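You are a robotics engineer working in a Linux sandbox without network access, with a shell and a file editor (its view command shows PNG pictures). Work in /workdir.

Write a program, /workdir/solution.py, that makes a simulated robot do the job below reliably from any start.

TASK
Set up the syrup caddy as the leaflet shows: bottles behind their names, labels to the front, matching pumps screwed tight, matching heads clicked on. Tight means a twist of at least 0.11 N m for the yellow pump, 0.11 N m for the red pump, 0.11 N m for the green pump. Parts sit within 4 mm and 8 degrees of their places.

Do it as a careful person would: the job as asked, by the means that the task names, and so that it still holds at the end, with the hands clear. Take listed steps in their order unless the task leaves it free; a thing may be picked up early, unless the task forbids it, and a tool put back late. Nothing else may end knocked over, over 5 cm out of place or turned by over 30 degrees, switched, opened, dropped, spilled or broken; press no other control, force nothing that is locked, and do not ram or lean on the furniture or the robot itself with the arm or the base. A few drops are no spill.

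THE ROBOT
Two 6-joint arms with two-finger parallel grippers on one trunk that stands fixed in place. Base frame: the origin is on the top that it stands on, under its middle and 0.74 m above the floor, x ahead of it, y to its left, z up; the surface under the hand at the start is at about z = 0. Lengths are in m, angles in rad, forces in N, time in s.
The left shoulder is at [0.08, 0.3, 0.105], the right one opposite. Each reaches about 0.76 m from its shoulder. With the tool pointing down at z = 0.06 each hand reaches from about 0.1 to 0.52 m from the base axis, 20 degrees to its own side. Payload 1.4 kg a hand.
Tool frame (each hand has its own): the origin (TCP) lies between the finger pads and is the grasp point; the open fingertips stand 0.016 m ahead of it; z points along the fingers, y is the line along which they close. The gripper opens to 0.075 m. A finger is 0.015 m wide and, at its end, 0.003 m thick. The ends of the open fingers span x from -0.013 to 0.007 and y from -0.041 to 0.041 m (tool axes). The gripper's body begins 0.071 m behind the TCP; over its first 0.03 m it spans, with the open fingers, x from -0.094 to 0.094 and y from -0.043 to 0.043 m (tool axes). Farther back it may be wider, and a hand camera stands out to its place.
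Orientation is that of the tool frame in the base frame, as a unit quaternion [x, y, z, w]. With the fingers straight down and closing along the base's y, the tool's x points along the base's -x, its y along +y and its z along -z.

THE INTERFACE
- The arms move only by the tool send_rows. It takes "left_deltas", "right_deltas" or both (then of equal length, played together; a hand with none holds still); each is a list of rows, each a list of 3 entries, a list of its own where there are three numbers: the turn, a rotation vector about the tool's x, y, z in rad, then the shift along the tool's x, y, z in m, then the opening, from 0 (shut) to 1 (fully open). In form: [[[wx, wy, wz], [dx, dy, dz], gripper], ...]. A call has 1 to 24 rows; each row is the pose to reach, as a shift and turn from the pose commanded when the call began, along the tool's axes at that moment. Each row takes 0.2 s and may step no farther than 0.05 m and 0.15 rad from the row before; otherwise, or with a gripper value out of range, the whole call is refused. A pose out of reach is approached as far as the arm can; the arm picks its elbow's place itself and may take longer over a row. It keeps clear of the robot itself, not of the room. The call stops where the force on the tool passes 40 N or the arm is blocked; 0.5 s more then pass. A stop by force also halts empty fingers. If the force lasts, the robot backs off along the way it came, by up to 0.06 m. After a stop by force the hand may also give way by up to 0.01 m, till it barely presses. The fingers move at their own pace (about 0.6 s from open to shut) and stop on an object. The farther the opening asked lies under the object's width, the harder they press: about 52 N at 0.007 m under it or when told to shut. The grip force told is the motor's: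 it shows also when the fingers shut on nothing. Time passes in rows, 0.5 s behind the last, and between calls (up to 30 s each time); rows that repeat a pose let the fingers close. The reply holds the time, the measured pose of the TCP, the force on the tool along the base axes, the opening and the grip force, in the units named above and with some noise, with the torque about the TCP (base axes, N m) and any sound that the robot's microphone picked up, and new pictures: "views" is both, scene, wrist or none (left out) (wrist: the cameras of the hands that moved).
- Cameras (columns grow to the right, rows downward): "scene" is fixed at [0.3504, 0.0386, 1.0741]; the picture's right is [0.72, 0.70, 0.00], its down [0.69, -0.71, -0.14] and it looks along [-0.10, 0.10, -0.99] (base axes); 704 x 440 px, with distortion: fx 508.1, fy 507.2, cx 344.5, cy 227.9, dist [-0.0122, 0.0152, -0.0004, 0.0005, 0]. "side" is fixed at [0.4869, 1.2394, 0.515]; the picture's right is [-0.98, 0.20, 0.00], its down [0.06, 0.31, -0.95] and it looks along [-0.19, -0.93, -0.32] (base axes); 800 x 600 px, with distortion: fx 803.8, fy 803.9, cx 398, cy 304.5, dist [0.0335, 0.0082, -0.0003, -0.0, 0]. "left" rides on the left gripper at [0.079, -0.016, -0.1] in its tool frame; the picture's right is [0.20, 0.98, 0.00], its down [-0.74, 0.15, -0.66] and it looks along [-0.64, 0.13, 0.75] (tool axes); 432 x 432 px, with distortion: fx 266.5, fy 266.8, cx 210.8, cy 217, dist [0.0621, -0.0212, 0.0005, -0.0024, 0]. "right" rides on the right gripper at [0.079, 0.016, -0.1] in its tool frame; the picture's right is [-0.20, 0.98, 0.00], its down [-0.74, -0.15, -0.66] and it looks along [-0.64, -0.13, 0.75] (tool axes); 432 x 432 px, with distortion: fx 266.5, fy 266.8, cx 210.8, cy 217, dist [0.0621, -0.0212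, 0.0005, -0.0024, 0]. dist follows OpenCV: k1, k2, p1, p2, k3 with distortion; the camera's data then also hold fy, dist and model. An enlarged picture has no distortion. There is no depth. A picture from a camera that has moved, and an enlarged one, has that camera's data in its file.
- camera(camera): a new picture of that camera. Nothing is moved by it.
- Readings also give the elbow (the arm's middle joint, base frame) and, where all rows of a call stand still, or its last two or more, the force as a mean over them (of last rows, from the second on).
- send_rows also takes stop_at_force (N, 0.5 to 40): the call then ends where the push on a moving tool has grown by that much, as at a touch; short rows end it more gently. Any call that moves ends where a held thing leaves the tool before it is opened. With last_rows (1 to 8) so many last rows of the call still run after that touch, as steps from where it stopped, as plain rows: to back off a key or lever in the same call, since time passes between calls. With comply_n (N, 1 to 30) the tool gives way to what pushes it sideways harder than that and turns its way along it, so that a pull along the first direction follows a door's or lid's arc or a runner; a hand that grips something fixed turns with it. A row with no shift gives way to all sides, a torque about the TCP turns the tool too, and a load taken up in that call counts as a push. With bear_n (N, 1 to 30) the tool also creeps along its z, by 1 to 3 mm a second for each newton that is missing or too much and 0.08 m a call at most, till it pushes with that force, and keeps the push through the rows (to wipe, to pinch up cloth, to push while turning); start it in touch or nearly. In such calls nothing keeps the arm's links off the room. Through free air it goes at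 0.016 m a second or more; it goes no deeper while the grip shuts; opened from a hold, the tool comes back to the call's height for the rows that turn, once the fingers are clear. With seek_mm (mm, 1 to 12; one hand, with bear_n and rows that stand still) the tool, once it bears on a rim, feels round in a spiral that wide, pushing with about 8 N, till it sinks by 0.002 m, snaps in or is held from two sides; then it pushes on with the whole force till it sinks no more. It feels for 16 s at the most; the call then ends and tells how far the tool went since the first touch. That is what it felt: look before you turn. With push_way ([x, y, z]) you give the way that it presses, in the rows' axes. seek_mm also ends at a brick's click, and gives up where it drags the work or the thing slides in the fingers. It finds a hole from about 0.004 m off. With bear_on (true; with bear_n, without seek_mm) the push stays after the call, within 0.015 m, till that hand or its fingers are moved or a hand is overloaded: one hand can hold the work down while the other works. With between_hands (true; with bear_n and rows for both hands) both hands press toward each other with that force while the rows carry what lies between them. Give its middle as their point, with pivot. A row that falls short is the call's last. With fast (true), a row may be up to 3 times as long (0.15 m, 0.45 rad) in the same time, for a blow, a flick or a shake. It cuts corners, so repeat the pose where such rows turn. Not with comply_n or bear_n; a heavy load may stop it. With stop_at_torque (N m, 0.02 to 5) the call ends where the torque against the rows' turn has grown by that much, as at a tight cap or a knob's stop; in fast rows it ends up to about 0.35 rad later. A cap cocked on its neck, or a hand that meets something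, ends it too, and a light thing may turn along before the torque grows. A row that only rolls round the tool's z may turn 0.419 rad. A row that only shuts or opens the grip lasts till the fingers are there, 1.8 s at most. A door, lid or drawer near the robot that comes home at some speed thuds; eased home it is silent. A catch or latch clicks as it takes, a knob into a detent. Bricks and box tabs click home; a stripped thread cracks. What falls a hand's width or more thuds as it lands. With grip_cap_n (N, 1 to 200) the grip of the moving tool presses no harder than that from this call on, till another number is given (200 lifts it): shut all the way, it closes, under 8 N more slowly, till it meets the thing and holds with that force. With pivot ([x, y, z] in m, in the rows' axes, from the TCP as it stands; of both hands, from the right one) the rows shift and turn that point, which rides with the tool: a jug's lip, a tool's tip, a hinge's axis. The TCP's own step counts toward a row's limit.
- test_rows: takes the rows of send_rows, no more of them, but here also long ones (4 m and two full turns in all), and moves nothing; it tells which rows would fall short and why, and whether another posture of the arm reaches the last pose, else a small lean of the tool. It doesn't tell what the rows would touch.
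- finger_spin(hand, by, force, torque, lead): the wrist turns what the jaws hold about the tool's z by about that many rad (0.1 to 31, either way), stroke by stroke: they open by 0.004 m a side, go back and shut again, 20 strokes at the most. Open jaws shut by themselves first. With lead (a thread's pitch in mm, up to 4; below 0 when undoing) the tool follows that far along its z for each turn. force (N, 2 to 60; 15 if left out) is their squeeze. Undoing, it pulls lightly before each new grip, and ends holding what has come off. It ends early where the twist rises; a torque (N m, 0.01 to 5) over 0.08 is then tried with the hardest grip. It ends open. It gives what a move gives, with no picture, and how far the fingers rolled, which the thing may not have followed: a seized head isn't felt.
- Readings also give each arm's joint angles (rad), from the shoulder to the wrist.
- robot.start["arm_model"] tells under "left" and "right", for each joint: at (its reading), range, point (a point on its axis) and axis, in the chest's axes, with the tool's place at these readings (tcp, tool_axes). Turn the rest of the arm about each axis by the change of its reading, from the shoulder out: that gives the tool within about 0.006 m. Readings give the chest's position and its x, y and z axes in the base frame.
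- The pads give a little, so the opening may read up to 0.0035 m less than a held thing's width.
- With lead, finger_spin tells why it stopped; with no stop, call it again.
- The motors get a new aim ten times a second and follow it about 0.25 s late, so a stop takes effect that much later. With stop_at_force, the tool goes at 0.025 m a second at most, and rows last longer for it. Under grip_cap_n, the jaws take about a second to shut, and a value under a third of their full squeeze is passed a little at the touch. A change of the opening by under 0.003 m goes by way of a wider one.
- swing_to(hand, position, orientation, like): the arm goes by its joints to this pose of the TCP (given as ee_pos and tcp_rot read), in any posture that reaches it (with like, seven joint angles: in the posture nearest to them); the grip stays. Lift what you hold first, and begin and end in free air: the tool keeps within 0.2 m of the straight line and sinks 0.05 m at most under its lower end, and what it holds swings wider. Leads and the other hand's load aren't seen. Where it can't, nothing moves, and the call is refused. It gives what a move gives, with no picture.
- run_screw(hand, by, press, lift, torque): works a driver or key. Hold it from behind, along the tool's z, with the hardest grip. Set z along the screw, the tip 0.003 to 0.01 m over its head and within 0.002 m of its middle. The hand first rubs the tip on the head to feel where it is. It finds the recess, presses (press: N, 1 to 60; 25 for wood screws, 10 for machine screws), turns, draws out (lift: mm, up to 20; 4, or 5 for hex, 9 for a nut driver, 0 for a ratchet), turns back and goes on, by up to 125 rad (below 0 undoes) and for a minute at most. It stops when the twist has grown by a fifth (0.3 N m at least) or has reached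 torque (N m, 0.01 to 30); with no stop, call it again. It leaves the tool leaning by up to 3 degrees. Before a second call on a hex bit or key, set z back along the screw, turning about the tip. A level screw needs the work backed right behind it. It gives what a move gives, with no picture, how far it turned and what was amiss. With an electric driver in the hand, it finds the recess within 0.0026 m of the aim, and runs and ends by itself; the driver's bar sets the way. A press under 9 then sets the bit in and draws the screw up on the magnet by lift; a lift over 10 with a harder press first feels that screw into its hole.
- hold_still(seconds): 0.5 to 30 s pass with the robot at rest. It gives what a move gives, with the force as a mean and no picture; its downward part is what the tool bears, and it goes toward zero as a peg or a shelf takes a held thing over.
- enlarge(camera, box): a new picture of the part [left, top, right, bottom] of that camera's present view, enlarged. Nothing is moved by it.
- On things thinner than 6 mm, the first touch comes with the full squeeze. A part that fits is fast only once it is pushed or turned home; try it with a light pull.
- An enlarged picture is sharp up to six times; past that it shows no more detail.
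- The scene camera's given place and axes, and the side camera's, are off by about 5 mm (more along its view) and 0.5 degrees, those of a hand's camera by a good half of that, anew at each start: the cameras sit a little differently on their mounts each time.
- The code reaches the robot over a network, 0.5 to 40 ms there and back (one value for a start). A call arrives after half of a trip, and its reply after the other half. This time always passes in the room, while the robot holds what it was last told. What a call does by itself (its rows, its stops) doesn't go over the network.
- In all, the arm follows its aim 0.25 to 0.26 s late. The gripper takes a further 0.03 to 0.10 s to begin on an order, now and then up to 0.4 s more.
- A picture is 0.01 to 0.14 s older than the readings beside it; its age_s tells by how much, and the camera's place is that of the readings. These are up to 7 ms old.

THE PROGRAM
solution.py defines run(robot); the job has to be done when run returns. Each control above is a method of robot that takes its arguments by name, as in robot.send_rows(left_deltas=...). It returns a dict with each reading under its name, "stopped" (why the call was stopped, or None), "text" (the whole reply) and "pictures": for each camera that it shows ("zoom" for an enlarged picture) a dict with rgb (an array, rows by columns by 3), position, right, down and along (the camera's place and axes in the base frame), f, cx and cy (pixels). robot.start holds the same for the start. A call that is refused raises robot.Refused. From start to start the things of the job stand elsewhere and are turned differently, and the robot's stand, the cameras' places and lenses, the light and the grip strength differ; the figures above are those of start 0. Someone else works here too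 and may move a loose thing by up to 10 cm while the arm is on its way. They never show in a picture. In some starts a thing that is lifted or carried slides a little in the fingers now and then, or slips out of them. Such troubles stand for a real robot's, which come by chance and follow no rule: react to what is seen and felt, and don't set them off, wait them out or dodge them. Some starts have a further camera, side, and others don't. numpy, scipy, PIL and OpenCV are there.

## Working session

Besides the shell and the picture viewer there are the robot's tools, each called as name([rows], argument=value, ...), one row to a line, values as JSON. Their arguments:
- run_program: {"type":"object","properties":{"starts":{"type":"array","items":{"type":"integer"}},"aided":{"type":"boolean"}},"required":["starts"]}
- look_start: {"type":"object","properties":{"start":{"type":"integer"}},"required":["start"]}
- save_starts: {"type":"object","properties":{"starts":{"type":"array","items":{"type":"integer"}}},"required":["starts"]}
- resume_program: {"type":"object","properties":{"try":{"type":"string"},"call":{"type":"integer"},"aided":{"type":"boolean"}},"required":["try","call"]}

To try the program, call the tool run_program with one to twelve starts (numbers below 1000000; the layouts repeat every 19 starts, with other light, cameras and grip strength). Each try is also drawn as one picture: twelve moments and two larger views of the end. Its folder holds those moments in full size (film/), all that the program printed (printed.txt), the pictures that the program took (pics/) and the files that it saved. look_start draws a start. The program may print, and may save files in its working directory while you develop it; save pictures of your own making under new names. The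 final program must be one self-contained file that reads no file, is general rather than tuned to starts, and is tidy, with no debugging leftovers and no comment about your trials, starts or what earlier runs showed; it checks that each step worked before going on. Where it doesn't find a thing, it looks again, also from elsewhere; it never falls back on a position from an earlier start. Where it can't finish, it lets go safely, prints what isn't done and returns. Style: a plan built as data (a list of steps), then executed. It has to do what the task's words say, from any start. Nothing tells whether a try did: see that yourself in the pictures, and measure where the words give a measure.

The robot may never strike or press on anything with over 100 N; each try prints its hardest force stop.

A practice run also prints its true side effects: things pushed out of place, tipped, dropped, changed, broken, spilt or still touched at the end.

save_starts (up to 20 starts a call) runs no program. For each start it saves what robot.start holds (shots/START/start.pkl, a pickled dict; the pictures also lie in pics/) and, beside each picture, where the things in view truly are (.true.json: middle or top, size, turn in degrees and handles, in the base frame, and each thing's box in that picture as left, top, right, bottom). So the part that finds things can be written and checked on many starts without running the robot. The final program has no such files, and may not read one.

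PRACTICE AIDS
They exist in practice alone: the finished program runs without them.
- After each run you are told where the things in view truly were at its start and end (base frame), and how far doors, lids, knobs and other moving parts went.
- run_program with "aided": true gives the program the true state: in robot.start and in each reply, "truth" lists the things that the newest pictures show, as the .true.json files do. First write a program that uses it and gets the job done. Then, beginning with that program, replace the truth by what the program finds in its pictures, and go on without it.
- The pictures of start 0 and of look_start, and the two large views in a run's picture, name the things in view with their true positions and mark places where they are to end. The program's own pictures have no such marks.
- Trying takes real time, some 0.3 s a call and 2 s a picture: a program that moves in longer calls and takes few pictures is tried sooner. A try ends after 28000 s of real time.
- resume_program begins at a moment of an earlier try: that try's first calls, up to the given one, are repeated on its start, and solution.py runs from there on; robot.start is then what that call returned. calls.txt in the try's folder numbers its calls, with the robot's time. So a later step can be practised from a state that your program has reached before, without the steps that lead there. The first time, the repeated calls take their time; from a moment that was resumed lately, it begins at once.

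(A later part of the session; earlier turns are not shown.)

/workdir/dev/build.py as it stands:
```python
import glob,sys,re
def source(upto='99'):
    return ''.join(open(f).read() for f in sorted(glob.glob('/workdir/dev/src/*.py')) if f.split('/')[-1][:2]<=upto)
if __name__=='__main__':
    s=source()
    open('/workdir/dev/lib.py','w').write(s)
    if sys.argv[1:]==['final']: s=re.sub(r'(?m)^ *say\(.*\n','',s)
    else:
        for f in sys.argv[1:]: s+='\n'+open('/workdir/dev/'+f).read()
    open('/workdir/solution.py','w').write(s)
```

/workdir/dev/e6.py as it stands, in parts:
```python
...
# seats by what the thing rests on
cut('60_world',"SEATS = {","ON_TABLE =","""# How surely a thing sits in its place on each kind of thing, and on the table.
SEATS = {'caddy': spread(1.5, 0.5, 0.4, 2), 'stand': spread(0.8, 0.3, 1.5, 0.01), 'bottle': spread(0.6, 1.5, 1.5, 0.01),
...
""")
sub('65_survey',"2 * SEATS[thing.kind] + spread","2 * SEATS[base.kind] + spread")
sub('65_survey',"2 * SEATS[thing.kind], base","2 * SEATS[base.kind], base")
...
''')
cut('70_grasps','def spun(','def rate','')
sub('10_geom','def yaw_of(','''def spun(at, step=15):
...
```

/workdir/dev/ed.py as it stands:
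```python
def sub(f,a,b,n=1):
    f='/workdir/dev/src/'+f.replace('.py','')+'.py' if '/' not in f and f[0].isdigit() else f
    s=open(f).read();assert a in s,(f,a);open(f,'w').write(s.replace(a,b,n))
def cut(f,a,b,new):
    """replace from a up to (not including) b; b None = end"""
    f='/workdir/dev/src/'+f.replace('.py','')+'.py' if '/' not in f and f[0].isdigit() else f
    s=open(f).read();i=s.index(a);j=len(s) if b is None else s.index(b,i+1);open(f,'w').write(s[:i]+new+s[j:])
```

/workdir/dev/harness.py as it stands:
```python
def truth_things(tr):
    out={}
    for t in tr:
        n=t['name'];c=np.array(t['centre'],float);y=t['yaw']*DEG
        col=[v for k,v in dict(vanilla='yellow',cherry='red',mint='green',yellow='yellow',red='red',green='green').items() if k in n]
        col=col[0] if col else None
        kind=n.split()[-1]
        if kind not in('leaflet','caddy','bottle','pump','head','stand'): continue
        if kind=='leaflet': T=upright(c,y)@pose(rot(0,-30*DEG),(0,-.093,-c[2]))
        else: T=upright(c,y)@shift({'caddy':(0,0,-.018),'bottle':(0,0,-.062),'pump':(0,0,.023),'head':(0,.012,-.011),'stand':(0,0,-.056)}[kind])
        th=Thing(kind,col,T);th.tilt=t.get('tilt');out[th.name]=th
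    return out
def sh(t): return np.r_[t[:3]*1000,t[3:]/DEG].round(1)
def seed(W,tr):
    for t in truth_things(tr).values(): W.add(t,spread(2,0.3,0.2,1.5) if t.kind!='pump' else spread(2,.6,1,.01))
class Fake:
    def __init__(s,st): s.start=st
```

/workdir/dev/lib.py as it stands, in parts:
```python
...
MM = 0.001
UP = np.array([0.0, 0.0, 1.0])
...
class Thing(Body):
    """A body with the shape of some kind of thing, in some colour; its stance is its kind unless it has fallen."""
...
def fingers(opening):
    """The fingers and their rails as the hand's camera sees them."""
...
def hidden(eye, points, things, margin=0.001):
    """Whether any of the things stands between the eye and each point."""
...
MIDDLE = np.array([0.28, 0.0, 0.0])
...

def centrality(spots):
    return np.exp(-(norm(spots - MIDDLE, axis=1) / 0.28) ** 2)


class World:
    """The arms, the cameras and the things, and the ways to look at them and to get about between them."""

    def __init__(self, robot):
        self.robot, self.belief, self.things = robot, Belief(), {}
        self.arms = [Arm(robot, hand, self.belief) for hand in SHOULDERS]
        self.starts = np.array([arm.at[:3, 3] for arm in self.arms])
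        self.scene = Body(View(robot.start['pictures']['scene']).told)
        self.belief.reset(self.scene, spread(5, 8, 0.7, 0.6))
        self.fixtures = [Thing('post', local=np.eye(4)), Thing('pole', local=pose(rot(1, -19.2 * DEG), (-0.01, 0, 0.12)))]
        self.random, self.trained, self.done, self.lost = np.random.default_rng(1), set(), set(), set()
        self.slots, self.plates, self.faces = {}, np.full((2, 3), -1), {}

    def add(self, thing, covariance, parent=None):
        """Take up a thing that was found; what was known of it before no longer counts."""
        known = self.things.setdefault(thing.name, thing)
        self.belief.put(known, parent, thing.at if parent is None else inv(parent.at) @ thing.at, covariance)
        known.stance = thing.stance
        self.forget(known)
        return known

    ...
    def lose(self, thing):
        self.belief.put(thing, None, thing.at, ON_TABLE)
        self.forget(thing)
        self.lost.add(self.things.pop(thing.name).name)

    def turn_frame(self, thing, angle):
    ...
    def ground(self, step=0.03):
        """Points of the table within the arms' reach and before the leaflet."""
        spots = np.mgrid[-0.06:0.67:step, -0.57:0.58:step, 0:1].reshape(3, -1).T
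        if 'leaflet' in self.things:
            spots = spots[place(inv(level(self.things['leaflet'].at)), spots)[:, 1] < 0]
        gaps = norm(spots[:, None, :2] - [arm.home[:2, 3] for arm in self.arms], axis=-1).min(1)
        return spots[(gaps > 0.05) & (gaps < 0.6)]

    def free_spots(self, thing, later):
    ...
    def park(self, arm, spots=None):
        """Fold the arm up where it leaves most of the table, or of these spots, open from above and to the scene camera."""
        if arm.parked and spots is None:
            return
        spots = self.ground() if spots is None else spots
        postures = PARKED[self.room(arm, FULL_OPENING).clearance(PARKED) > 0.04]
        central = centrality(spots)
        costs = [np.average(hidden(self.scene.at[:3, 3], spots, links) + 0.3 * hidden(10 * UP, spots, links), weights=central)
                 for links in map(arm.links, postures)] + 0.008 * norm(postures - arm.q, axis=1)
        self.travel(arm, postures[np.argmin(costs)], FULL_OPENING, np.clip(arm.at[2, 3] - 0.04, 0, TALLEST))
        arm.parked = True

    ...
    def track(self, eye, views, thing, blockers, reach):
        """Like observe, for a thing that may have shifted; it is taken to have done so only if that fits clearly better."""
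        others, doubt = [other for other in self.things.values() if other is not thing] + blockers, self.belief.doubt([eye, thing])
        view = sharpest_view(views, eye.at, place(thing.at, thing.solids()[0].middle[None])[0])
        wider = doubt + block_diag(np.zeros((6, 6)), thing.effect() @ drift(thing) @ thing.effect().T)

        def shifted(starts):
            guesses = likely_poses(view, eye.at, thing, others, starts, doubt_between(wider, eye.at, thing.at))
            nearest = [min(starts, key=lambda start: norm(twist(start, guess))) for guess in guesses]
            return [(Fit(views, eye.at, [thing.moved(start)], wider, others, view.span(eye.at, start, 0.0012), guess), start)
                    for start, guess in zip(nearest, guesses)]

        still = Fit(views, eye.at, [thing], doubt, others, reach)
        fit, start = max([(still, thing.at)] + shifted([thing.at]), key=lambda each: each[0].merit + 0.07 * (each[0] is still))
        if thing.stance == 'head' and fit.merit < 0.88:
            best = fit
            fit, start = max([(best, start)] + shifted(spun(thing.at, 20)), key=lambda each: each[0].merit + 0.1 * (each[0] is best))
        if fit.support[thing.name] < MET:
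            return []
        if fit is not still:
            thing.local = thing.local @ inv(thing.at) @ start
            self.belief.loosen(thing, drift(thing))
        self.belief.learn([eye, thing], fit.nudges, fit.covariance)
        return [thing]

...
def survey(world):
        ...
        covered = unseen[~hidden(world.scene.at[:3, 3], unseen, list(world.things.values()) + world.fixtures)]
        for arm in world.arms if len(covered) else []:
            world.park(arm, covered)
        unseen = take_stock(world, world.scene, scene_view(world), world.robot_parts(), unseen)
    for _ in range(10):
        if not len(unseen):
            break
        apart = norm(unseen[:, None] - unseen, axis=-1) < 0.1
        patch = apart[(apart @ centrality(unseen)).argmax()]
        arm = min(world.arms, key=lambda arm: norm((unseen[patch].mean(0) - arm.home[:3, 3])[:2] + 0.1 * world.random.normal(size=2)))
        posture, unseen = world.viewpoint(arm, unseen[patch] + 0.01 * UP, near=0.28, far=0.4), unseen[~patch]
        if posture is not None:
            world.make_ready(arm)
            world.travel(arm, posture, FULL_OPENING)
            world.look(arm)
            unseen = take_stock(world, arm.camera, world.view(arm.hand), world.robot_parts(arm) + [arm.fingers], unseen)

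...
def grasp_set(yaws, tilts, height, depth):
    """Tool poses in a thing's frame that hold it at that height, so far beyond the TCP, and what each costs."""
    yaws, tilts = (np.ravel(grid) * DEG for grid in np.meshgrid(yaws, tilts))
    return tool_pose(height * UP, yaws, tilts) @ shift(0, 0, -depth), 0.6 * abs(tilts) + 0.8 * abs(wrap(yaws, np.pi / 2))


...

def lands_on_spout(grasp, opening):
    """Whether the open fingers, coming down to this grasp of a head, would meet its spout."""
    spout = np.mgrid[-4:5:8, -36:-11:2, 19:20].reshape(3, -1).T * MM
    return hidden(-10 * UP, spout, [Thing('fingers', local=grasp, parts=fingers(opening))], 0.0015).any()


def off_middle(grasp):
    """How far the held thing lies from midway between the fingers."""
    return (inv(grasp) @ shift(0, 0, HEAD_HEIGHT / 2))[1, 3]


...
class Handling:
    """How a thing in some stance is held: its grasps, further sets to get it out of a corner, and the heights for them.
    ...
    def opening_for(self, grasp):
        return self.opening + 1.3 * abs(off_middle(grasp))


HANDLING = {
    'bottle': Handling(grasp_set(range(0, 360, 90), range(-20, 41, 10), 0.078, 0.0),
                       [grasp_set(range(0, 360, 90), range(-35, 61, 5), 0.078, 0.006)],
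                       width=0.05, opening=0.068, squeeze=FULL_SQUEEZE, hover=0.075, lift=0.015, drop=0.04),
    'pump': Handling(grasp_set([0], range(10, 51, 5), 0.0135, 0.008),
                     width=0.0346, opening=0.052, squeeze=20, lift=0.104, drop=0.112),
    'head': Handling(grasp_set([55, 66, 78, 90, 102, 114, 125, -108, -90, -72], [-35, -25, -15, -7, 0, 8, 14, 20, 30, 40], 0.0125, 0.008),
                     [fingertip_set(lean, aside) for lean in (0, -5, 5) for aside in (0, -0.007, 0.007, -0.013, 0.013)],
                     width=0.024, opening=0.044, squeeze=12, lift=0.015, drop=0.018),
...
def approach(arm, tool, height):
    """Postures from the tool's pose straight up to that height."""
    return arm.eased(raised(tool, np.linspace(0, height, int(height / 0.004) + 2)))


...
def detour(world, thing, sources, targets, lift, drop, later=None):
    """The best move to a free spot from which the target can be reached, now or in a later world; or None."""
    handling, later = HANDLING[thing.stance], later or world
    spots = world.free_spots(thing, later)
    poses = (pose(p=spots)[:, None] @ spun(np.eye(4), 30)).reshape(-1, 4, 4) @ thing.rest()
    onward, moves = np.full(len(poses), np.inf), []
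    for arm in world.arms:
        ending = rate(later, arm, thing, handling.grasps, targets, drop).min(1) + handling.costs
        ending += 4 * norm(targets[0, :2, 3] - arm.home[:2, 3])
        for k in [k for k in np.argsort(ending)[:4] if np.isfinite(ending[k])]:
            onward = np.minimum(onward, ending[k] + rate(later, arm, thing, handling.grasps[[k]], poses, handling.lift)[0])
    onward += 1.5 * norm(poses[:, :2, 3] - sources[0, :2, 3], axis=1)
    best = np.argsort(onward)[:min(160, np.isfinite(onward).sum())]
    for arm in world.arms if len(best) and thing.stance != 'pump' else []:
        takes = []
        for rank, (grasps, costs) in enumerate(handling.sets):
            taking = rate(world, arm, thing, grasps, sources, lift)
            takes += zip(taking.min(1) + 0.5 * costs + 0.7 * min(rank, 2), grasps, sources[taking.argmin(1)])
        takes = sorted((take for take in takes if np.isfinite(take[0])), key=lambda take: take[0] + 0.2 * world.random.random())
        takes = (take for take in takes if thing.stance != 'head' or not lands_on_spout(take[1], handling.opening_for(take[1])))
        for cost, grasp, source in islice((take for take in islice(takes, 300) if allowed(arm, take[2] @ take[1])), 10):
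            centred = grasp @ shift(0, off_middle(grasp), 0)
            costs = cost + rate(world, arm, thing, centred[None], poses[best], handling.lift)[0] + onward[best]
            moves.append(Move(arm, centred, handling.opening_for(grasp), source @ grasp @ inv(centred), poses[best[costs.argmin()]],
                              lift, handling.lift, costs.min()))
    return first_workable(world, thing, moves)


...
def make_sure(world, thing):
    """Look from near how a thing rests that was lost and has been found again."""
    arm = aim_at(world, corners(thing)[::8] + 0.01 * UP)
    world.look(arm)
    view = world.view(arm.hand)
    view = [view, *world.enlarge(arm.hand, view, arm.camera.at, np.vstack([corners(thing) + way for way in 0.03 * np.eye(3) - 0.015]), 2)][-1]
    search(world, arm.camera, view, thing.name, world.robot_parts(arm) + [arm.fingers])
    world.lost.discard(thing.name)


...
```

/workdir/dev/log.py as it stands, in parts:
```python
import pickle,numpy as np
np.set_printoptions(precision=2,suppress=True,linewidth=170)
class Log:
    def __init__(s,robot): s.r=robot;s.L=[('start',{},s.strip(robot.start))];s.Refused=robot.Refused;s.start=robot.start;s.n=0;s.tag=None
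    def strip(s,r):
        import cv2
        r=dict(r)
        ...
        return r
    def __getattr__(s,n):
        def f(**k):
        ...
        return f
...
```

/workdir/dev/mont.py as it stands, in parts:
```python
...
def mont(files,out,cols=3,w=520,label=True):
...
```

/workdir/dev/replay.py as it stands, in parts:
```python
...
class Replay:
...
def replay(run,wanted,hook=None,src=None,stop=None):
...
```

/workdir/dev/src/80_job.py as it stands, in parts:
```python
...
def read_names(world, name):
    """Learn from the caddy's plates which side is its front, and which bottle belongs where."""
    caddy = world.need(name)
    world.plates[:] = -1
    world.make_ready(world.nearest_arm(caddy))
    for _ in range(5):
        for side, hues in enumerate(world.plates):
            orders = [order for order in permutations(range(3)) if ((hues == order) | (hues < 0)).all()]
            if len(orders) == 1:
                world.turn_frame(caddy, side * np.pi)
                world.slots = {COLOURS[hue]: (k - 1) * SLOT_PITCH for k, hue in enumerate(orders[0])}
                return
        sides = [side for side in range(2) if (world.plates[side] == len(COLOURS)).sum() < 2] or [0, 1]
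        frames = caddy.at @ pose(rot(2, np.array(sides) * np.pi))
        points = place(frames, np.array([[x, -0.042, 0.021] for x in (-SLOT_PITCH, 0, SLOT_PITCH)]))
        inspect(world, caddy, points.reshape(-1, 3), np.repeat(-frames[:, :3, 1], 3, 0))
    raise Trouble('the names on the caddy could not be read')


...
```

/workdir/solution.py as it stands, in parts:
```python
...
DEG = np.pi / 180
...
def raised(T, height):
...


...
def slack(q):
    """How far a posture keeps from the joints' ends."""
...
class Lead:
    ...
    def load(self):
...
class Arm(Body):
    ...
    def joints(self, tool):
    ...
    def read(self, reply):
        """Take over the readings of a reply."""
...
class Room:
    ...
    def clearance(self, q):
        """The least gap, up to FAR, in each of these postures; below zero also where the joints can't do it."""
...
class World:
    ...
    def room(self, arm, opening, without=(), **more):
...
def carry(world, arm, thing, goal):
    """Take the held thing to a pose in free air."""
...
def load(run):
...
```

```bash
cd /workdir; S() { awk "/$2/,/$3/" runs/031_start$1/say.txt | grep -v label | cut -c1-165 | head -$4; echo; }; S 122 "STEP read the" "STEP get the" 22;  S 122 "STEP click the green" END 32;  S 121 "STEP click the yellow" "TROUBLE" 14; S 158 "STEP get the yellow" "STEP get the red" 24
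```

```text
STEP read the names on the caddy 15
 fingers 0.93 {'fingers': np.float64(0.9444444444444444)}
 #18 [-3 2.5 2.7] c63 s72 gb81 rb79 yb89 gp82 rp84 yp81 f92 | 
 #21 [-2.7 3.9 -0.8] c61 gb46 rb34 yb22 f93 | 
 #25 [1 -0.4 -0.4] c61 s61 gb64 rb82 yb78 gp94 rp96 yp90 rh100 yh93 f96 | 
 fingers 0.8 {'fingers': np.float64(0.8055555555555556)}
 #31 [-5.1 -3.1 -4.7] c20 s54 gb77 rb78 yb76 gp88 rp84 yp96 yh57 f80 | 
 #34 [-1.8 -2.6 1.4] c32 s72 gb67 rb89 yb78 gp89 rp90 yp94 gh100 rh76 yh99 f85 | 
 #37 [-0.1 1.2 0.6] s54 gb100 rb62 gp99 rp99 yp92 f92 | 
 #40 [-1.1 -0 -3.4] s42 rb91 yb79 f82 | c[0.28 0.67 0.67 0.67] d[6.8 -6.2 -0 0.1 -0.1 0.5] e[-6.7 2.9 -0.1 179.9]
 #42 [0 0.6 -0.5] s53 rb86 yb46 rp79 yh96 f89 | c[0.66 0.66 0.66 0.35] d[0.8 -0.1 -0.2 -0.1 -0.1 0.1] e[-5.9 2.8 -0.3 -180 ]
 #47 [-1.1 -0.8 -0.5] s78 gb74 rb93 yb82 gp86 rp91 yp81 f89 | c[0.74 0.78 0.80 0.78] d[0.8 -0.1 0.2 0 -0.2 -0.1] e[-5.1 2.7 -0.1 179.9]
 #49 [-0.4 -1.5 0 ] s78 gb65 rb89 yb86 gp71 rp97 yp76 f92 | c[0.74 0.79 0.78 0.79] d[0.8 -0.3 0.1 0 -0 -0.1] e[-4.3 2.4 -0 179.8]
 #51 [0.3 0.9 -0.3] s77 gb88 rb98 yb95 gp71 rp89 yp92 f94 | c[0.69 0.75 0.75 0.75] d[0.1 0.2 0 0.1 0 -0.1] e[-4.2 2.6 0 179.7]
TROUBLE the names on the caddy could not be read
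STEP free the left hand 52
STEP free the right hand 53
STEP look the table over 53
 search leaflet leaflet 0.94 [494 13 -0];
STEP read the names on the caddy 64
 #66 [1.1 -0.5 0.5] s72 gb54 rb78 yb100 f87 | c[0.78 0.81 0.81 0.82] d[0.1 0.1 -0 0.1 0 -0.1] e[-4.2 2.8 0 179.6]
STEP get the yellow head within reach 67

STEP click the green head on 697
 #797 [1 1.5 -1.8] c74 s80 gb75 rb95 f97 | gh[0.98 0.99 0.99 0.99] d[0.1 -0.1 0.7 -0.1 -0.1 -0.1] e[-4.1 1.5 0.7 0 ]
 #800 [0.3 0.1 -0.3] c65 s39 gb83 rb88 f97 | gh[0.87 0.89 0.89 0.88 0.89 0.89 0.75] d[-0.1 0.2 0.1 0 -0 -0 ] e[-4.2 1.6 0.7 0 ]
 #805 [-0.2 0.9 -0.6] c69 s84 gb66 rb100 f86 | gh[0.95 0.92 0.93 0.91] d[-0.4 0 -0.7 -0.2 -0.1 -0.6] e[-4.4 2.4 1 0.2]
 #809 [-0 -0 0] f77 | gh[0.76 0.57 0.57 0.79 0.88 0.58 0.57] d[0.4 -0.1 -0.8 95.1 -1 102.2] e[-2 1.3 1.1 -139.5]
TROUBLE the left arm does not reach that far
STEP free the left hand 810
TROUBLE Number of samples, -3, must be non-negative.
STEP free the right hand 811
STEP look the table over 811
 search leaflet leaflet 0.95 [495 13 1];
STEP click the green head on 822
TROUBLE no hand can take the green head to its place
STEP free the left hand 822
STEP free the right hand 823
STEP look the table over 823
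 search leaflet leaflet 0.96 [495 13 -0];
 search green head head 0.99 [417 34 0]; left-si 0.48 [426 32 11]; right-s 0.59 [415 23 12]; upturne 0.66 [416 34 21];
STEP get the green head within reach 832
 #834 [-0.6 0.2 -0.7] s59 gh100 f88 | 
 search green head head 1.00 [419 31 -0]; left-si 0.60 [410 38 12]; right-s 0.66 [429 35 12]; upturne 0.79 [419 33 21];
STEP click the green head on 837
 #839 [-0.2 -0 -0.4] f80 | gh[0.92 0.93 0.93 0.92] d[-0.3 0.2 0 0 -0 1.6] e[-4.6 0.9 -0 -0.2]
 #842 [-0 -0.2 -0.1] f93 | gh[0.88 0.88 0.88 0.67 0.65] d[-0.1 0.3 0 0 0 0.1] e[-4.7 1.2 -0 -0.1]
 #847 [0 -0 0.1] f71 | gh[0.92 0.93 0.93 0.93] d[-1.5 0.1 -1.7 -0 0 -0 ] e[-3.4 1.2 0.5 -0 ]
 #850 [0.7 0.1 0.1] c100 s83 gb73 rb61 yb71 rp97 yp95 rh100 f78 | gh[0.78 0.76 0.78 0.78 0.76 0.78 0.78] d[0.1 -0 -0.1 0 0.1 0.1] e[-3.3 1.8 1.1 0.2] gp[0.86 0.87 0.
 #856 [-0.8 -0.2 -0 ] c100 s85 gb71 rb73 yb75 rp97 rh100 f72 | gh[0.83 0.85 0.85 0.85 0.85 0.85 0.85] d[0.1 -0 -0.1 0 0.1 0 ] e[-3.5 1.8 1 -0.2] gp[0.86 0.88 0.88 0.
 press -0.7 heard: snap
 #867 [-0.1 -0.4 0.1] c97 s83 gb74 rb64 yb80 gp86 rp96 yp100 rh98 f93 | gh[0.83 0.83 0.83 0.83 0.83 0.83 0.83] d[0 0 0.4 -0.1 0.2 -0.4] e[-3.9 2.4 0.9 -0.4]
STEP look the caddy over 868
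 search leaflet leaflet 0.97 [495 13 0];
STEP park the left arm 879

STEP click the yellow head on 429
 #435 [1 -0.6 -2.4] c74 s63 gb51 rh98 f95 | yh[0.95 0.96 0.96] d[-0.3 0 -0.1 0.1 -0 -0 ] e[-8.8 6.2 0.2 0.3]
 #438 [-0.1 -0 -0.1] c74 s67 gb39 rh95 f74 | yh[0.98 0.98 0.98] d[-0 -0.1 -0.1 0 -0.1 0.2] e[-8.9 6 0.1 0.5]
 #443 [-0.1 -0.2 -0.6] c73 s74 gb50 rh98 f77 | yh[0.94 0.94 0.95 0.95] d[0 -0.2 -0.5 -4.2 0.4 6.3] e[-8.2 6.2 0.7 0.6]
TROUBLE there is no clear way for the yellow head
STEP click the yellow head on 535
 #540 [-0.2 2.1 0.5] c31 s71 gb37 f99 | yh[0.66 0.89] d[-1 2.1 0.1 -0 0 -0.2] e[-10.8 7.6 0.1 0.2]
 #543 [-0.2 0.4 -0 ] c19 s71 gb3 f79 | yh[0.83 0.93] d[-0.2 -0.1 0.4 0 0 0.6] e[-11 7.5 0.4 0.9]
 #548 [-1.3 -0.5 -0.3] c24 s75 gb8 f78 | yh[0.89 0.94 0.95 0.96] d[1 -0.2 0.1 -2.9 -0.1 4.5] e[-10.8 7.9 1.7 1.1]
TROUBLE there is no clear way for the yellow head
STEP click the yellow head on 571
 #577 [-0.5 0.3 -0.9] c99 s64 gb100 f53 | yh[0.92 0.92 0.92 0.81] d[-0.5 -1.3 0 0.1 -0 -0.7] e[-11.3 6 0.5 -0.8]
 #580 [-0.1 0.5 -0.1] c100 s73 f62 | yh[0.82 0.83 0.83 0.83 0.83 0.74 0.83] d[0.1 0.1 -0.4 -0 -0 0 ] e[-11.2 6.1 0.1 -0.8]
 #586 [-0.3 -0.2 -0.6] c100 s69 gb100 f51 | yh[0.97 0.95 0.91 0.97] d[0.1 -0 -0.1 -0.1 -0.2 -0.1] e[-12.1 6.5 0.1 0.1]

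STEP get the yellow head within reach 46
 #227 [0 -1.2 0 ] c59 rh78 f96 | yh[0.00 0.00 0.00 0.00 0.00 0.00 0.00] d[0.3 0.1 0 0 0 -0 ] e[-44.8 -50.2 -0.3 -4.2]
 #229 [0.1 -0 -0.1] c65 rh78 f95 | yh[0.00 0.08 0.08 0.08 0.00 0.00 0.00] d[0.1 -0 -0 0 -0 0 ] e[-44.8 -50.2 -0.3 -4.2]
TROUBLE the yellow head is not where it was thought to be
STEP free the left hand 230
STEP free the right hand 231
STEP look the table over 231
 search leaflet leaflet 0.95 [425 7 -0];
 search yellow head head 0.64 [164 275 0]; left-si 0.49 [174 275 12]; right-s 0.52 [153 271 12]; upturne 0.53 [164 275 21];
STEP get the red head within reach 242
STEP get the yellow head within reach 248
 #250 [0.5 0.6 -0.3] c78 s91 gb54 rb87 yb50 gp100 rp94 gh99 yh100 f91 | 
 search yellow head head 0.82 [165 273 0]; left-si 0.47 [167 267 12]; right-s 0.47 [168 268 12]; upturne 0.61 [165 276 21];
 #313 [0.7 -1 -1.1] c68 f61 | yh[0.93 0.91 0.91] d[0 1.6 0.2 -0 0.1 0 ] e[-6 -0.1 0.7 -0.8]
 #316 [0.7 -0.7 -0.4] c49 f71 | yh[0.88 0.96] d[0.9 0 0.4 -0 0.1 0.4] e[-5.1 -0 1 -0.4]
 #321 [0.3 -0.2 0.2] c52 f70 | yh[0.96 0.97 0.92 0.97] d[-0.7 0 -1.1 0.1 0.3 0.2] e[-4.9 0.3 1.6 0.1]
 #324 [-0.4 -2.2 0.2] c65 f80 | yh[0.94 0.94 0.90 0.94] d[0.2 0 -0.1 0.1 0.1 -0.1] e[-6.1 1.1 2.9 0.5]
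 #330 [0.2 -0.8 -1.1] c71 yb0 f95 | yh[0.93 0.90 0.88 0.87] d[0.3 0.3 0.2 -0.1 -0 0.1] e[-6.1 1.3 0.2 0.1]
STEP stand the yellow bottle behind its name 331
 #333 [-1.6 0 -3.7] c90 yh100 f93 | yb[0.89 0.89 0.89 0.89] d[-0.4 0 0.2 -0.1 0.2 0.1] e[-6.9 0.4 -0.5 0.4]
 #336 [0.5 -0.8 -1.8] c98 yh92 f98 | yb[0.92 0.92 0.92] d[0 0.2 0.1 -0 -0.1 0.4] e[-6.9 0.6 -0.5 0.7]
 #339 [-0.4 -0.5 -0.4] c100 yh97 f98 | yb[0.89 0.89 0.89 0.89] d[0.1 0 -0 0 -0 0.1] e[-6.9 0.6 -0.5 0.8]
 #344 [0.1 0.6 -0.1] c100 yh97 f95 | yb[0.87 0.87 0.85 0.88] d[0.7 0 -0.4 -0 -0.4 -0.1] e[-6.9 0.1 0 0.9]
 #348 [0.4 -0.1 0.2] s100 gb100 gp67 f92 | yb[0.86 0.87 0.87 0.87] d[0 0 -0.1 0 -0 0.2] e[-5.6 -0.1 0.4 0.3] c[0.88 0.88 0.88 0.88] d[0.2 -0.1 0 0 -0 0 ] e[-5.9 0.5 
```

```bash
cd /workdir/dev; cat > r57.py <<'E'
from replay import *
np.set_printoptions(precision=0,suppress=True,linewidth=170)
run=sys.argv[1];L=load(run);G={'__name__':'x'};exec(compile(open(glob.glob(f'/workdir/runs/{run}*/solution.py')[0]).read(),'sol','exec'),G)
R=Replay(L,int(sys.argv[2]));G['Log'].save=lambda s:None;globals().update({k:G[k] for k in('inv','DEG','slack','raised')})
take=G['take'];carry=G['carry']
def d(T):
    y=np.arctan2(-T[0,1],T[1,1]);return 'y%.0f t%.0f l%.0f'%(y/DEG,np.arcsin(T[:3,2]@[np.cos(y),np.sin(y),0])/DEG,np.arcsin(T[2,1])/DEG)
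def take2(W,t,m):
    if t.kind=='head': print(R.i,t.name,m.arm.hand,d(m.grasp),'cost %.1f'%m.cost,m.arm.joints(m.source@m.grasp)/DEG,m.arm.joints(raised(m.target,m.drop)@m.grasp)/DEG)
    take(W,t,m)
def carry2(W,a,t,goal):
    if t.kind=='head':
        q=a.joints(goal@inv(t.local));print('   held',d(inv(t.local)),q/DEG,'slack',slack(q)/DEG,'clear',W.room(a,a.gap,load=t,hold=t.local).clearance(np.array([a.q,q]))*1e3)
    carry(W,a,t,goal)
G['take']=take2;G['carry']=carry2
try: G['run'](R)
except End: pass
E
(timeout 560 python3 r57.py 031_start121 600 > /tmp/a121 2>&1 &) ; timeout 560 python3 replay.py 031_start122 805 809 2>&1 | tail -3; sleep 20; cat /tmp/a121; cd ..; awk '/STEP get the green/,/STEP stand/' runs/031_start129/say.txt | grep -v label | cut -c1-150 | head -40
```

```text
    )
ValueError: Number of samples, -3, must be non-negative.

431 yellow head left y-108 t-35 l0 cost 3.7 [-86.96  28.75 105.98  56.84  32.38 -66.79] [  6.25  -7.97 110.02  63.14 -32.03 114.11]
   held y-100 t-35 l0 [  4.16 -12.98 114.5   58.51 -28.66 124.89] slack -6.916391281684229 clear [   11.67 -1000.  ]
Could not click the yellow head on: there is no clear way for the yellow head. 444
   held y-100 t-35 l0 [-85.82  30.93  98.69  65.35  30.85 -59.35] slack 22.599034456582025 clear [11.86 15.14]
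466 red head left y102 t30 l0 cost 2.3 [-75.82 -17.68 145.38  26.12  17.87  34.19] [-31.46 -12.46 102.6   58.55  -0.79  -1.56]
   held y102 t30 l-0 [-31.24 -12.52 102.79  58.33  -0.68  -1.56] slack 29.616806131868703 clear [13.12  7.48]
501 green head left y55 t14 l0 cost 2.6 [-85.79  29.5   89.54  45.66  -4.37 -17.59] [-49.27   2.    85.84  78.58  -7.17 -30.28]
   held y55 t14 l0 [-49.48   1.67  85.74  78.25  -7.06 -30.47] slack 9.703024298624728 clear [10.95  7.48]
537 yellow head left y-108 t-35 l0 cost 3.8 [-86.81  27.93 107.26  55.76  32.77 -67.36] [  6.5   -7.73 109.9   63.1  -32.02 114.31]
   held y-103 t-35 l0 [  5.54 -11.18 113.29  59.08 -30.54 120.95] slack -2.980518191194623 clear [   12.23 -1000.  ]
Could not click the yellow head on: there is no clear way for the yellow head. 549
   held y-103 t-35 l0 [-86.03  29.56 101.32  63.08  31.91 -62.14] slack 24.86892037618903 clear [12.37 14.2 ]
573 yellow head left y78 t40 l0 cost 3.7 [-77.02  22.14 104.75  64.02  38.12 109.72] [ -5.62  -6.37  99.99  57.59 -29.83 -44.12]
   held y78 t40 l-0 [ -5.7   -6.34  99.63  58.05 -29.58 -44.31] slack 29.898758393604986 clear [11.3  7.2]
STEP get the green head within reach 44
 #125 [-0 0 -0] rh24 f99 | gh[0.00 0.00 0.00 0.00 0.00 0.00 0.00] d[-0.1 0 -0 0 -0 -0 ] e[87.8 -14.9 -0.4 26.2]
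 #127 [-0 0 -0] rh22 f99 | gh[0.00 0.00 0.00 0.00 0.00 0.00 0.00] d[-0.1 0 -0 0 0 -0 ] e[87.7 -14.9 -0.4 26.1]
TROUBLE the green head is not where it was thought to be
STEP free the left hand 128
STEP free the right hand 129
STEP look the table over 129
 search leaflet leaflet 0.95 [463 -78 -0];
 search green head head 0.19 green pump [355 -70 144];
 search green head head 0.18 green pump [356 -68 152];
 #150 [1.4 -0.3 -0.1] c85 s92 gb68 rb70 yb48 gp89 yp82 f97 | 
 search green head head 0.14 [518 170 1]; left-si 0.30 [513 140 12]; right-s 0.20 [532 161 12];
 #153 [-0.4 -1.1 -0.4] c96 s41 gb69 rb57 yb56 f96 | 
 search green head head 0.24 [529 166 -0]; left-si 0.05 [526 143 11];
 #156 [-0.4 -0.4 0.1] c98 s42 gb19 rb53 yb50 f89 | 
 search green head left-si 0.43 [514 164 12]; right-s 0.23 [517 131 12];
 #160 [1.5 -0.1 -1.5] c88 rh100 yh100 f55 | 
 search green head head 0.23 [181 79 -0];
 fingers 0.91 {'fingers': np.float64(0.9295774647887324)}
 #168 [-0.9 4.5 -2.8] s64 gb81 rb78 gp96 rp97 yp89 f91 | 
 #171 [0.1 -2.3 -0.9] c100 s56 gb75 rb76 yb45 gp93 rp85 yp87 f76 | 
 #174 [0.1 0.2 -0.3] s71 gb84 rb73 gp99 rp97 yp92 f95 | 
 #176 [-0.2 -0.3 -0.5] c72 s78 gb84 rb75 gp77 rp93 yp100 f89 | 
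 search green head
 #181 [-0.6 0.5 -2 ] c100 s70 gb54 rb40 yb13 f97 | 
 search green head
 #184 [1.5 -0.4 -0.5] rh96 f54 | 
 search green head head 0.40 [-75 -91 0]; left-si 0.41 [-69 -93 13]; right-s 0.40 [-66 -98 12]; upturne 0.41 [-75 -91 21];
 #188 [-0.7 -2.6 -1 ] c82 gb26 rb33 yb48 f85 | 
 search green head left-si 0.08 [557 180 12];
 #194 [0 -0 0] f96 | 
 search green head
STEP get the green head within reach 196
TROUBLE the green head has not been found
STEP free the left hand 196
STEP free the right hand 196
STEP look the table over 197
 search leaflet leaflet 0.96 [458 -80 0];
 search green head head 0.18 green pump [351 -68 136];
 search green head head 0.18 green pump [354 -69 149];
```

```bash
cd /workdir; awk '/STEP get the green/,/STEP stand/' runs/031_start129/say.txt | grep -v label | cut -c1-130 | sed -n '41,70p' | grep -v "^ #1\|^ #2[0-3]"; python3 - <<'E'
import cv2,glob
a=cv2.imread('/workdir/m.png');print(a.shape)
f=sorted(glob.glob('/workdir/runs/031_start129/film/*'));print([x.split('/')[-1] for x in f])
b=cv2.imread(f[3]);h=360
a=cv2.resize(a,None,fx=h/a.shape[0],fy=h/a.shape[0],interpolation=cv2.INTER_AREA);b=cv2.resize(b,None,fx=h/b.shape[0],fy=h/b.shape[0],interpolation=cv2.INTER_AREA)
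import numpy as np;cv2.imwrite('/workdir/m2.png',np.hstack([a,b]))
E
```

```text
 search green head left-si 0.12 [520 155 12]; upturne 0.07 [524 164 21];
 search green head head 0.89 [-68 -87 0]; right-s 0.27 [-73 -94 12]; upturne 0.35 [-63 -69 21];
STEP get the green head within reach 225
 search green head head 0.95 [-69 -86 0]; left-si 0.78 [-73 -80 11]; right-s 0.60 [-64 -97 12]; upturne 0.62 [-68 -88 21];
STEP stand the yellow bottle behind its name 233
(400, 1600, 3)
['00_0s.png', '01_52s.png', '02_108s.png', '03_164s.png', '04_249s.png', '05_354s.png', '06_495s.png', '07_768s.png', '08_901s.png', '09_1056s.png', '10_1299s.png', '11_1343s.png']
```

View /workdir/m2.png

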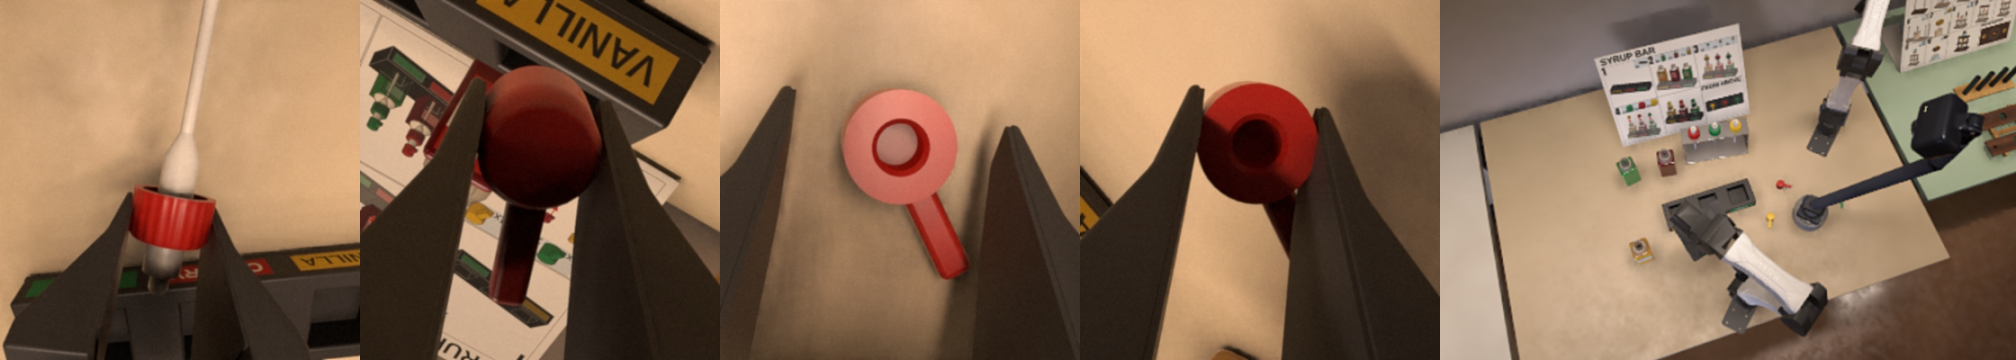

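```bash
cd /workdir/dev; tail -12 replay.py | cut -c1-220; ls -la m.png ../m.png
```

```text
    G['World'].look=obs2;cwd=os.getcwd();os.makedirs('/tmp/rp',exist_ok=True);os.chdir('/tmp/rp')
    try: G['run'](R)
    except End: pass
    os.chdir(cwd);return ims
def show(G,W,R,fits,eye,views):
    tr=G['truth_things'](R.L[R.i][2].get('truth') or [])
    print(R.i,'err',(np.array([a.errors[:6]+a.errors[6:] for a in W.arms if a.camera is eye])*57.3).round(1))
    for n,t in tr.items():
        if n in W.things and n!='leaflet' and any(n in f.support for f in fits): print('    ',n,G['sh'](G['twist'](t.at,W.things[n].at)))
if __name__=='__main__':
    ims=replay(sys.argv[1],[int(a) for a in sys.argv[2:]],show)
    if ims: mont(ims,'/workdir/dev/m.png',min(len(ims),4 if len(ims)>6 else 3 if len(ims)>4 else 2),400 if len(ims)>6 else 520 if len(ims)>4 else 600)
-rw-r--r-- 1 agent agent  823867 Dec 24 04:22 ../m.png
-rw-r--r-- 1 agent agent 1820283 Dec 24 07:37 m.png
```

```bash
cd /workdir/dev; python3 -c "
import cv2;a=cv2.imread('m.png');print(a.shape);cv2.imwrite('m1.png',cv2.resize(a,None,fx=.7,fy=.7,interpolation=cv2.INTER_AREA))"
```

```text
(1200, 1200, 3)
```

View /workdir/dev/m1.png

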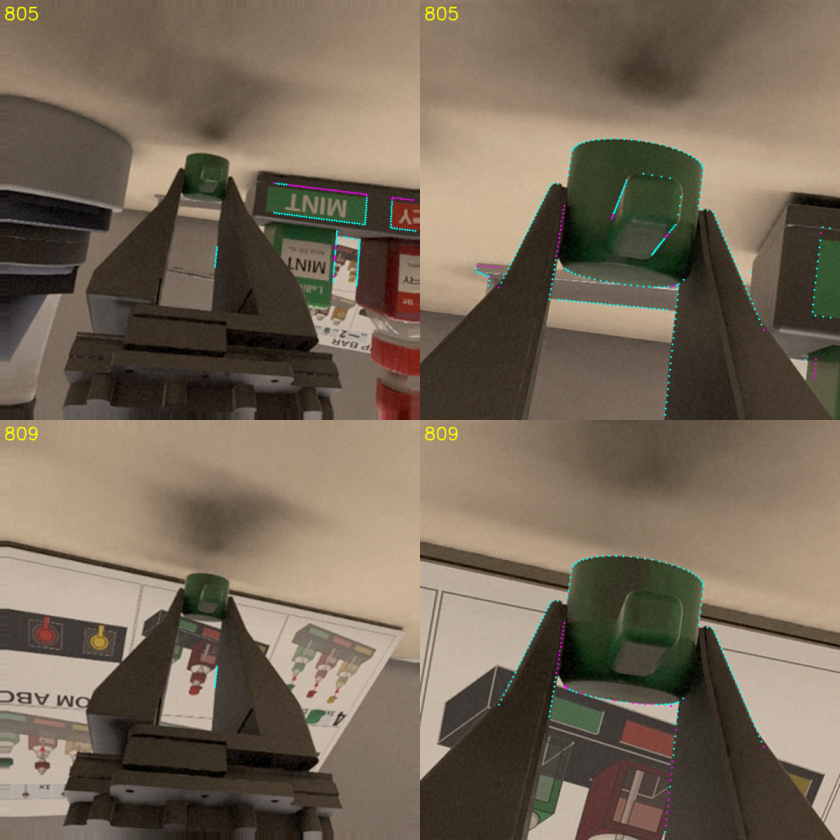

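```bash
cd /workdir/dev; cat > p18.py <<'E'
from lib import *
h=HANDLING['head'];spout=np.mgrid[-4:5:8, -36:-11:2, 19:20].reshape(3, -1).T * MM
def gap(g):
    return min(max([m for m in range(-2,7) if not hidden(-10*UP,spout,[Thing('f',local=g,parts=fingers(o))],m*MM).any()],default=-3) for o in(.023,.03,.037,.044))
print(np.array([gap(g) for g in h.grasps]).reshape(10,10))
E
python3 p18.py
```

```text
[[ 0  2  4  6  4  2  0 -2  6 -2]
 [ 0  2  4  6  4  2  0 -2  6 -2]
 [ 1  2  4  6  4  2  1 -1  6 -1]
 [ 1  2  4  6  4  2  1  0  6  0]
 [ 1  3  4  6  4  3  1  1  6  1]
 [ 1  3  5  6  5  3  1  1  6  1]
 [ 1  3  5  6  5  3  1  2  6  2]
 [ 0  2  5  6  5  2  0  2  6  2]
 [-1  1  4  6  4  1 -1  2  6  2]
 [-1  1  4  6  4  1 -1  3  6  3]]
```

```bash
cd /workdir/dev; python3 - <<'E'
from ed import *
cut('70_grasps','def lands_on_spout','def off_middle','''def meets_spout(grasp, opening, margin):
    """Whether the fingers, opened so far and coming down to this grasp of a head, would meet its spout."""
    spout = np.mgrid[-4:5:8, -36:-11:2, 19:20].reshape(3, -1).T * MM
    return hidden(-10 * UP, spout, [Thing('fingers', local=grasp, parts=fingers(opening))], margin).any()


def head_set():
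    """The usual grasps of a head; those in which a closing finger brushes the spout cost more."""
    grasps, costs = grasp_set([55, 66, 78, 90, 102, 114, 125, -108, -90, -72], [-35, -25, -15, -7, 0, 8, 14, 20, 30, 40],
                              0.0125, 0.008)
    return grasps, costs + [any(meets_spout(grasp, opening, 0.0) for opening in (0.023, 0.033, 0.044)) for grasp in grasps]


''')
cut('70_grasps',"    'head': Handling(","                     [fingertip_set","    'head': Handling(head_set(),\n")
sub('70_grasps',"not lands_on_spout(take[1], handling.opening_for(take[1])))","not meets_spout(take[1], handling.opening_for(take[1]), 0.0015))")
sub('70_grasps',"int(height / 0.004) + 2)))","int(abs(height) / 0.004) + 2)))")
sub('60_world',"fit.merit < 0.88:","fit.merit < 0.8:")
sub('60_world',"each[0].merit + 0.1 * (each[0] is best))","each[0].merit + 0.19 * (each[0] is best))")
cut('60_world','def centrality','class World','')
sub('60_world',"self.random, self.trained, self.done, self.lost = np.random.default_rng(1), set(), set(), set()","self.random, self.trained, self.done, self.lost = np.random.default_rng(1), set(), set(), {}")
sub('60_world',"        self.lost.add(self.things.pop(thing.name).name)\n","        self.lost[thing.name] = self.things.pop(thing.name).at[:3, 3] * [1, 1, 0]\n")
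sub('60_world',"np.mgrid[-0.06:0.67:step, -0.57:0.58:step, 0:1]","np.mgrid[-0.15:0.7:step, -0.6:0.61:step, 0:1]")
sub('60_world',"        return spots[(gaps > 0.05) & (gaps < 0.6)]\n",'''        return spots[(gaps > 0.05) & (gaps < 0.63)]

    def chances(self, spots):
        """How likely each spot is to hold a missing thing: most so near where one was lost, else near the middle."""
        lost = [at for name, at in self.lost.items() if name not in self.things]
        return sum(weight * np.exp(-(norm(spots - at, axis=1) / width) ** 2)
                   for at, width, weight in [(MIDDLE, 0.28, 1)] + [(at, 0.14, 8) for at in lost])
''')
sub('60_world',"        central = centrality(spots)\n","        weights = self.chances(spots)\n")
sub('60_world',"weights=central)","weights=weights)")
sub('65_survey',"centrality(unseen)","world.chances(unseen)")
sub('80_job',"world.lost.discard(thing.name)","world.lost.pop(thing.name, None)")
E
grep -n "centrality\|\.lost" src/*.py | cut -c1-140; python3 build.py log.py harness.py r2.py; python3 -c "
from lib import *
print((HANDLING['head'].costs-grasp_set([55, 66, 78, 90, 102, 114, 125, -108, -90, -72], [-35, -25, -15, -7, 0, 8, 14, 20, 30, 40],0,0)[1]).round().astype(int).reshape(10,10)[[0,2,3,8]])"; (python3 p1.py 0 1 2 3 4 5 6 7 8 9 > /tmp/o1 &); python3 p1.py 10 11 12 13 14 15 16 17 18 > /tmp/o2; sleep 15; cat /tmp/o1 /tmp/o2
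```

```text
src/60_world.py:41:        self.random, self.trained, self.done, self.lost = np.random.default_rng(1), set(), set(), {}
src/60_world.py:59:        self.lost[thing.name] = self.things.pop(thing.name).at[:3, 3] * [1, 1, 0]
src/60_world.py:105:        lost = [at for name, at in self.lost.items() if name not in self.things]
src/65_survey.py:77:    stances = [thing.kind] + [stance for stance in FALLEN if stance.endswith(thing.kind) and name in world.lost]
src/80_job.py:187:    world.lost.pop(thing.name, None)
src/80_job.py:194:        if name in world.lost and thing.parent is None:
[[0 0 0 0 0 0 0 1 0 1]
 [0 0 0 0 0 0 0 1 0 1]
 [0 0 0 0 0 0 0 0 0 0]
 [1 0 0 0 0 0 1 0 0 0]]
 0  [y l-7/3.7(b6)] | | l0/210 l0/210 l0/210 | l14/2.1(b20) l40/2.9 l14/3.2(b1) 60s
 1  | | r0/210 r0/210 r0/210 | r30/2.4 r20/2.0 r14/2.2 6s
 2  [r l14/3.1] | | l0/210 l0/210 l0/210 | l20/2.2 l14/1.8 r30/3.5 78s
 3  [y l-11/3.9(b18)] [g r0/2.5] | | l0/210 l0/210 l0/210 | l14/2.3 l14/2.2(b19) l14/1.5 97s
 4  | | l0/210 l0/210 l0/210 | l14/2.9(b12) l14/2.8(b6) l14/3.6(b-4) 6s
 5  [y l-35/4.1] | | l0/210 l0/210 l0/210 | l14/2.4 l30/2.0 l14/2.5(b13) 45s
 6  [y r40/5.5(b-3)] | | l0/210 l0/210 l0/210 | l14/2.1 l14/1.8 l14/1.5 24s
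10  | | l0/210 l0/210 l0/210 | l40/3.9(b4) l20/2.3 l40/2.8 7s
11  | | l0/210 l0/210 l0/210 | l20/2.3 l14/2.0 l14/1.9 7s
12  | | l0/210 l0/210 l0/210 | l20/2.2 l14/3.3(b-5) l40/2.7(b20) 6s
13  [r l-11/5.3(b3)o61] | | l0/210 l0/210 l0/210 | l30/3.6(b18) l14/1.8 l40/2.8 57s
14  | [r l20/2.0] l10/1.6 | l8/195 l0/210 l0/210 | l20/2.8 l14/2.1 l14/3.3(b4) 9s
15  [g l-2/3.9(b8)] | [r r30/1.8] l0/1.5 | l0/210 l0/210 l0/210 | l40/3.1(b6) l14/3.4(b-7) l14/1.9 83s
16  [y r43/3.8] | | l0/210 l0/210 l0/210 | l14/2.1 l40/3.2(b0) l14/2.2 51s
17  [y l-25/3.5] [r l0/3.9(b-3)] | | l0/210 l0/210 l0/210 | l20/2.2 l14/1.8 l14/2.4 78s
18  | | l0/210 l0/210 l0/210 | l40/3.5(b16) l40/3.5(b8) l30/4.5(b12) 4s
```

```bash
cd /workdir/dev; cat /tmp/o1 | tail -3; cat > r58.py <<'E'
from replay import *
def hook(G,W,R,fits,eye,views): print(R.i,W.plates.tolist(),(eye.at[:3,3]*1e3).round())
ims=replay('031_start122',[40,42,47,49,51,66],hook)
mont(ims[:12:2] if len(ims)>8 else ims,'/workdir/dev/m.png',6,260)
E
python3 r58.py 2>&1 | tail -7
```

```text
 5  [y l-35/4.1] | | l0/210 l0/210 l0/210 | l14/2.4 l30/2.0 l14/2.5(b13) 45s
 6  [y r40/5.5(b-3)] | | l0/210 l0/210 l0/210 | l14/2.1 l14/1.8 l14/1.5 24s
 7  | | l0/210 l0/210 l0/210 | l40/3.8(b17) l30/2.3 l14/2.6 5s
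40 [[-1, 3, -1], [3, 3, 3]] [306. -47. 217.]
42 [[3, 3, -1], [3, 3, 3]] [301. -33. 210.]
47 [[3, 3, -1], [0, 1, 3]] [209. 375. 111.]
49 [[3, 3, -1], [0, 1, 3]] [196. 371. 108.]
51 [[3, 3, -1], [0, 1, 3]] [212. 353.  93.]
Could not read the names on the caddy: the names on the caddy could not be read. 52
66 [[-1, -1, -1], [0, 1, -1]] [ 94. 241. 206.]
```

View /workdir/dev/m.png

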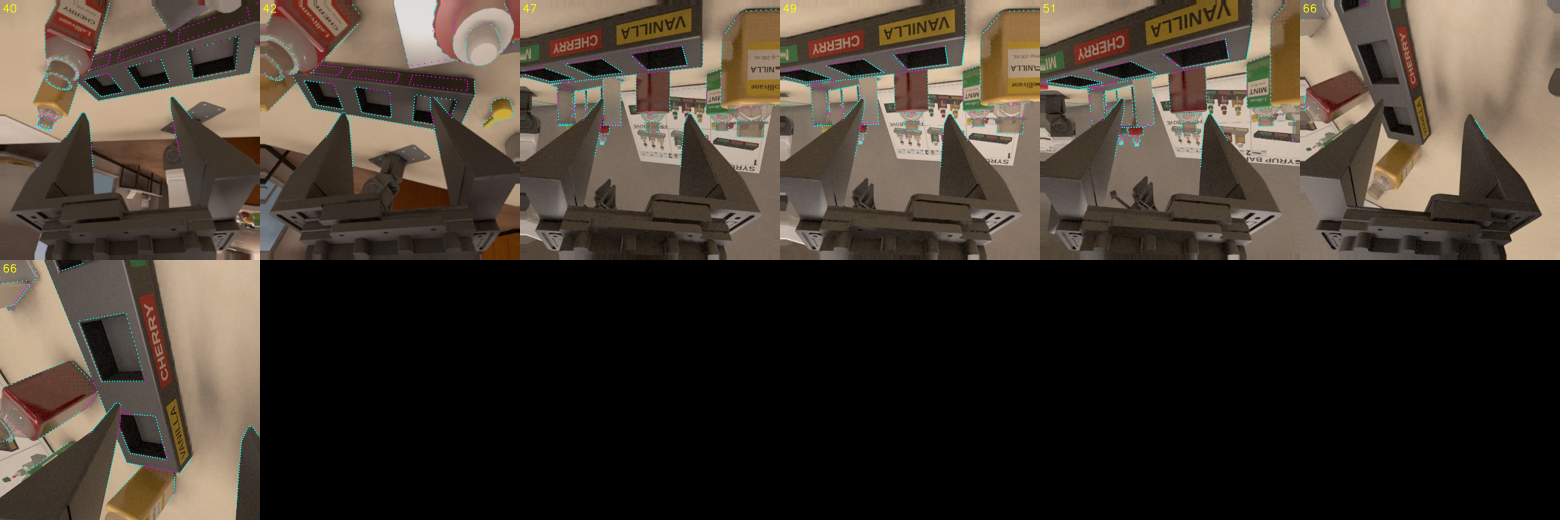

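```bash
cd /workdir/dev; python3 - <<'E'
from ed import *
sub('80_job',"if ((hues == order) | (hues < 0)).all()]","if (hues == order).sum() >= 2]")
E
python3 build.py log.py harness.py r2.py; sed -n '/^def read_names/,/^def find_label/p' src/80_job.py
```

```text
def read_names(world, name):
    """Learn from the caddy's plates which side is its front, and which bottle belongs where."""
    caddy = world.need(name)
    world.plates[:] = -1
    world.make_ready(world.nearest_arm(caddy))
    for _ in range(5):
        for side, hues in enumerate(world.plates):
            orders = [order for order in permutations(range(3)) if (hues == order).sum() >= 2]
            if len(orders) == 1:
                world.turn_frame(caddy, side * np.pi)
                world.slots = {COLOURS[hue]: (k - 1) * SLOT_PITCH for k, hue in enumerate(orders[0])}
                return
        sides = [side for side in range(2) if (world.plates[side] == len(COLOURS)).sum() < 2] or [0, 1]
        frames = caddy.at @ pose(rot(2, np.array(sides) * np.pi))
        points = place(frames, np.array([[x, -0.042, 0.021] for x in (-SLOT_PITCH, 0, SLOT_PITCH)]))
        inspect(world, caddy, points.reshape(-1, 3), np.repeat(-frames[:, :3, 1], 3, 0))
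    raise Trouble('the names on the caddy could not be read')


def find_label(world, bottle, by_sight):
```

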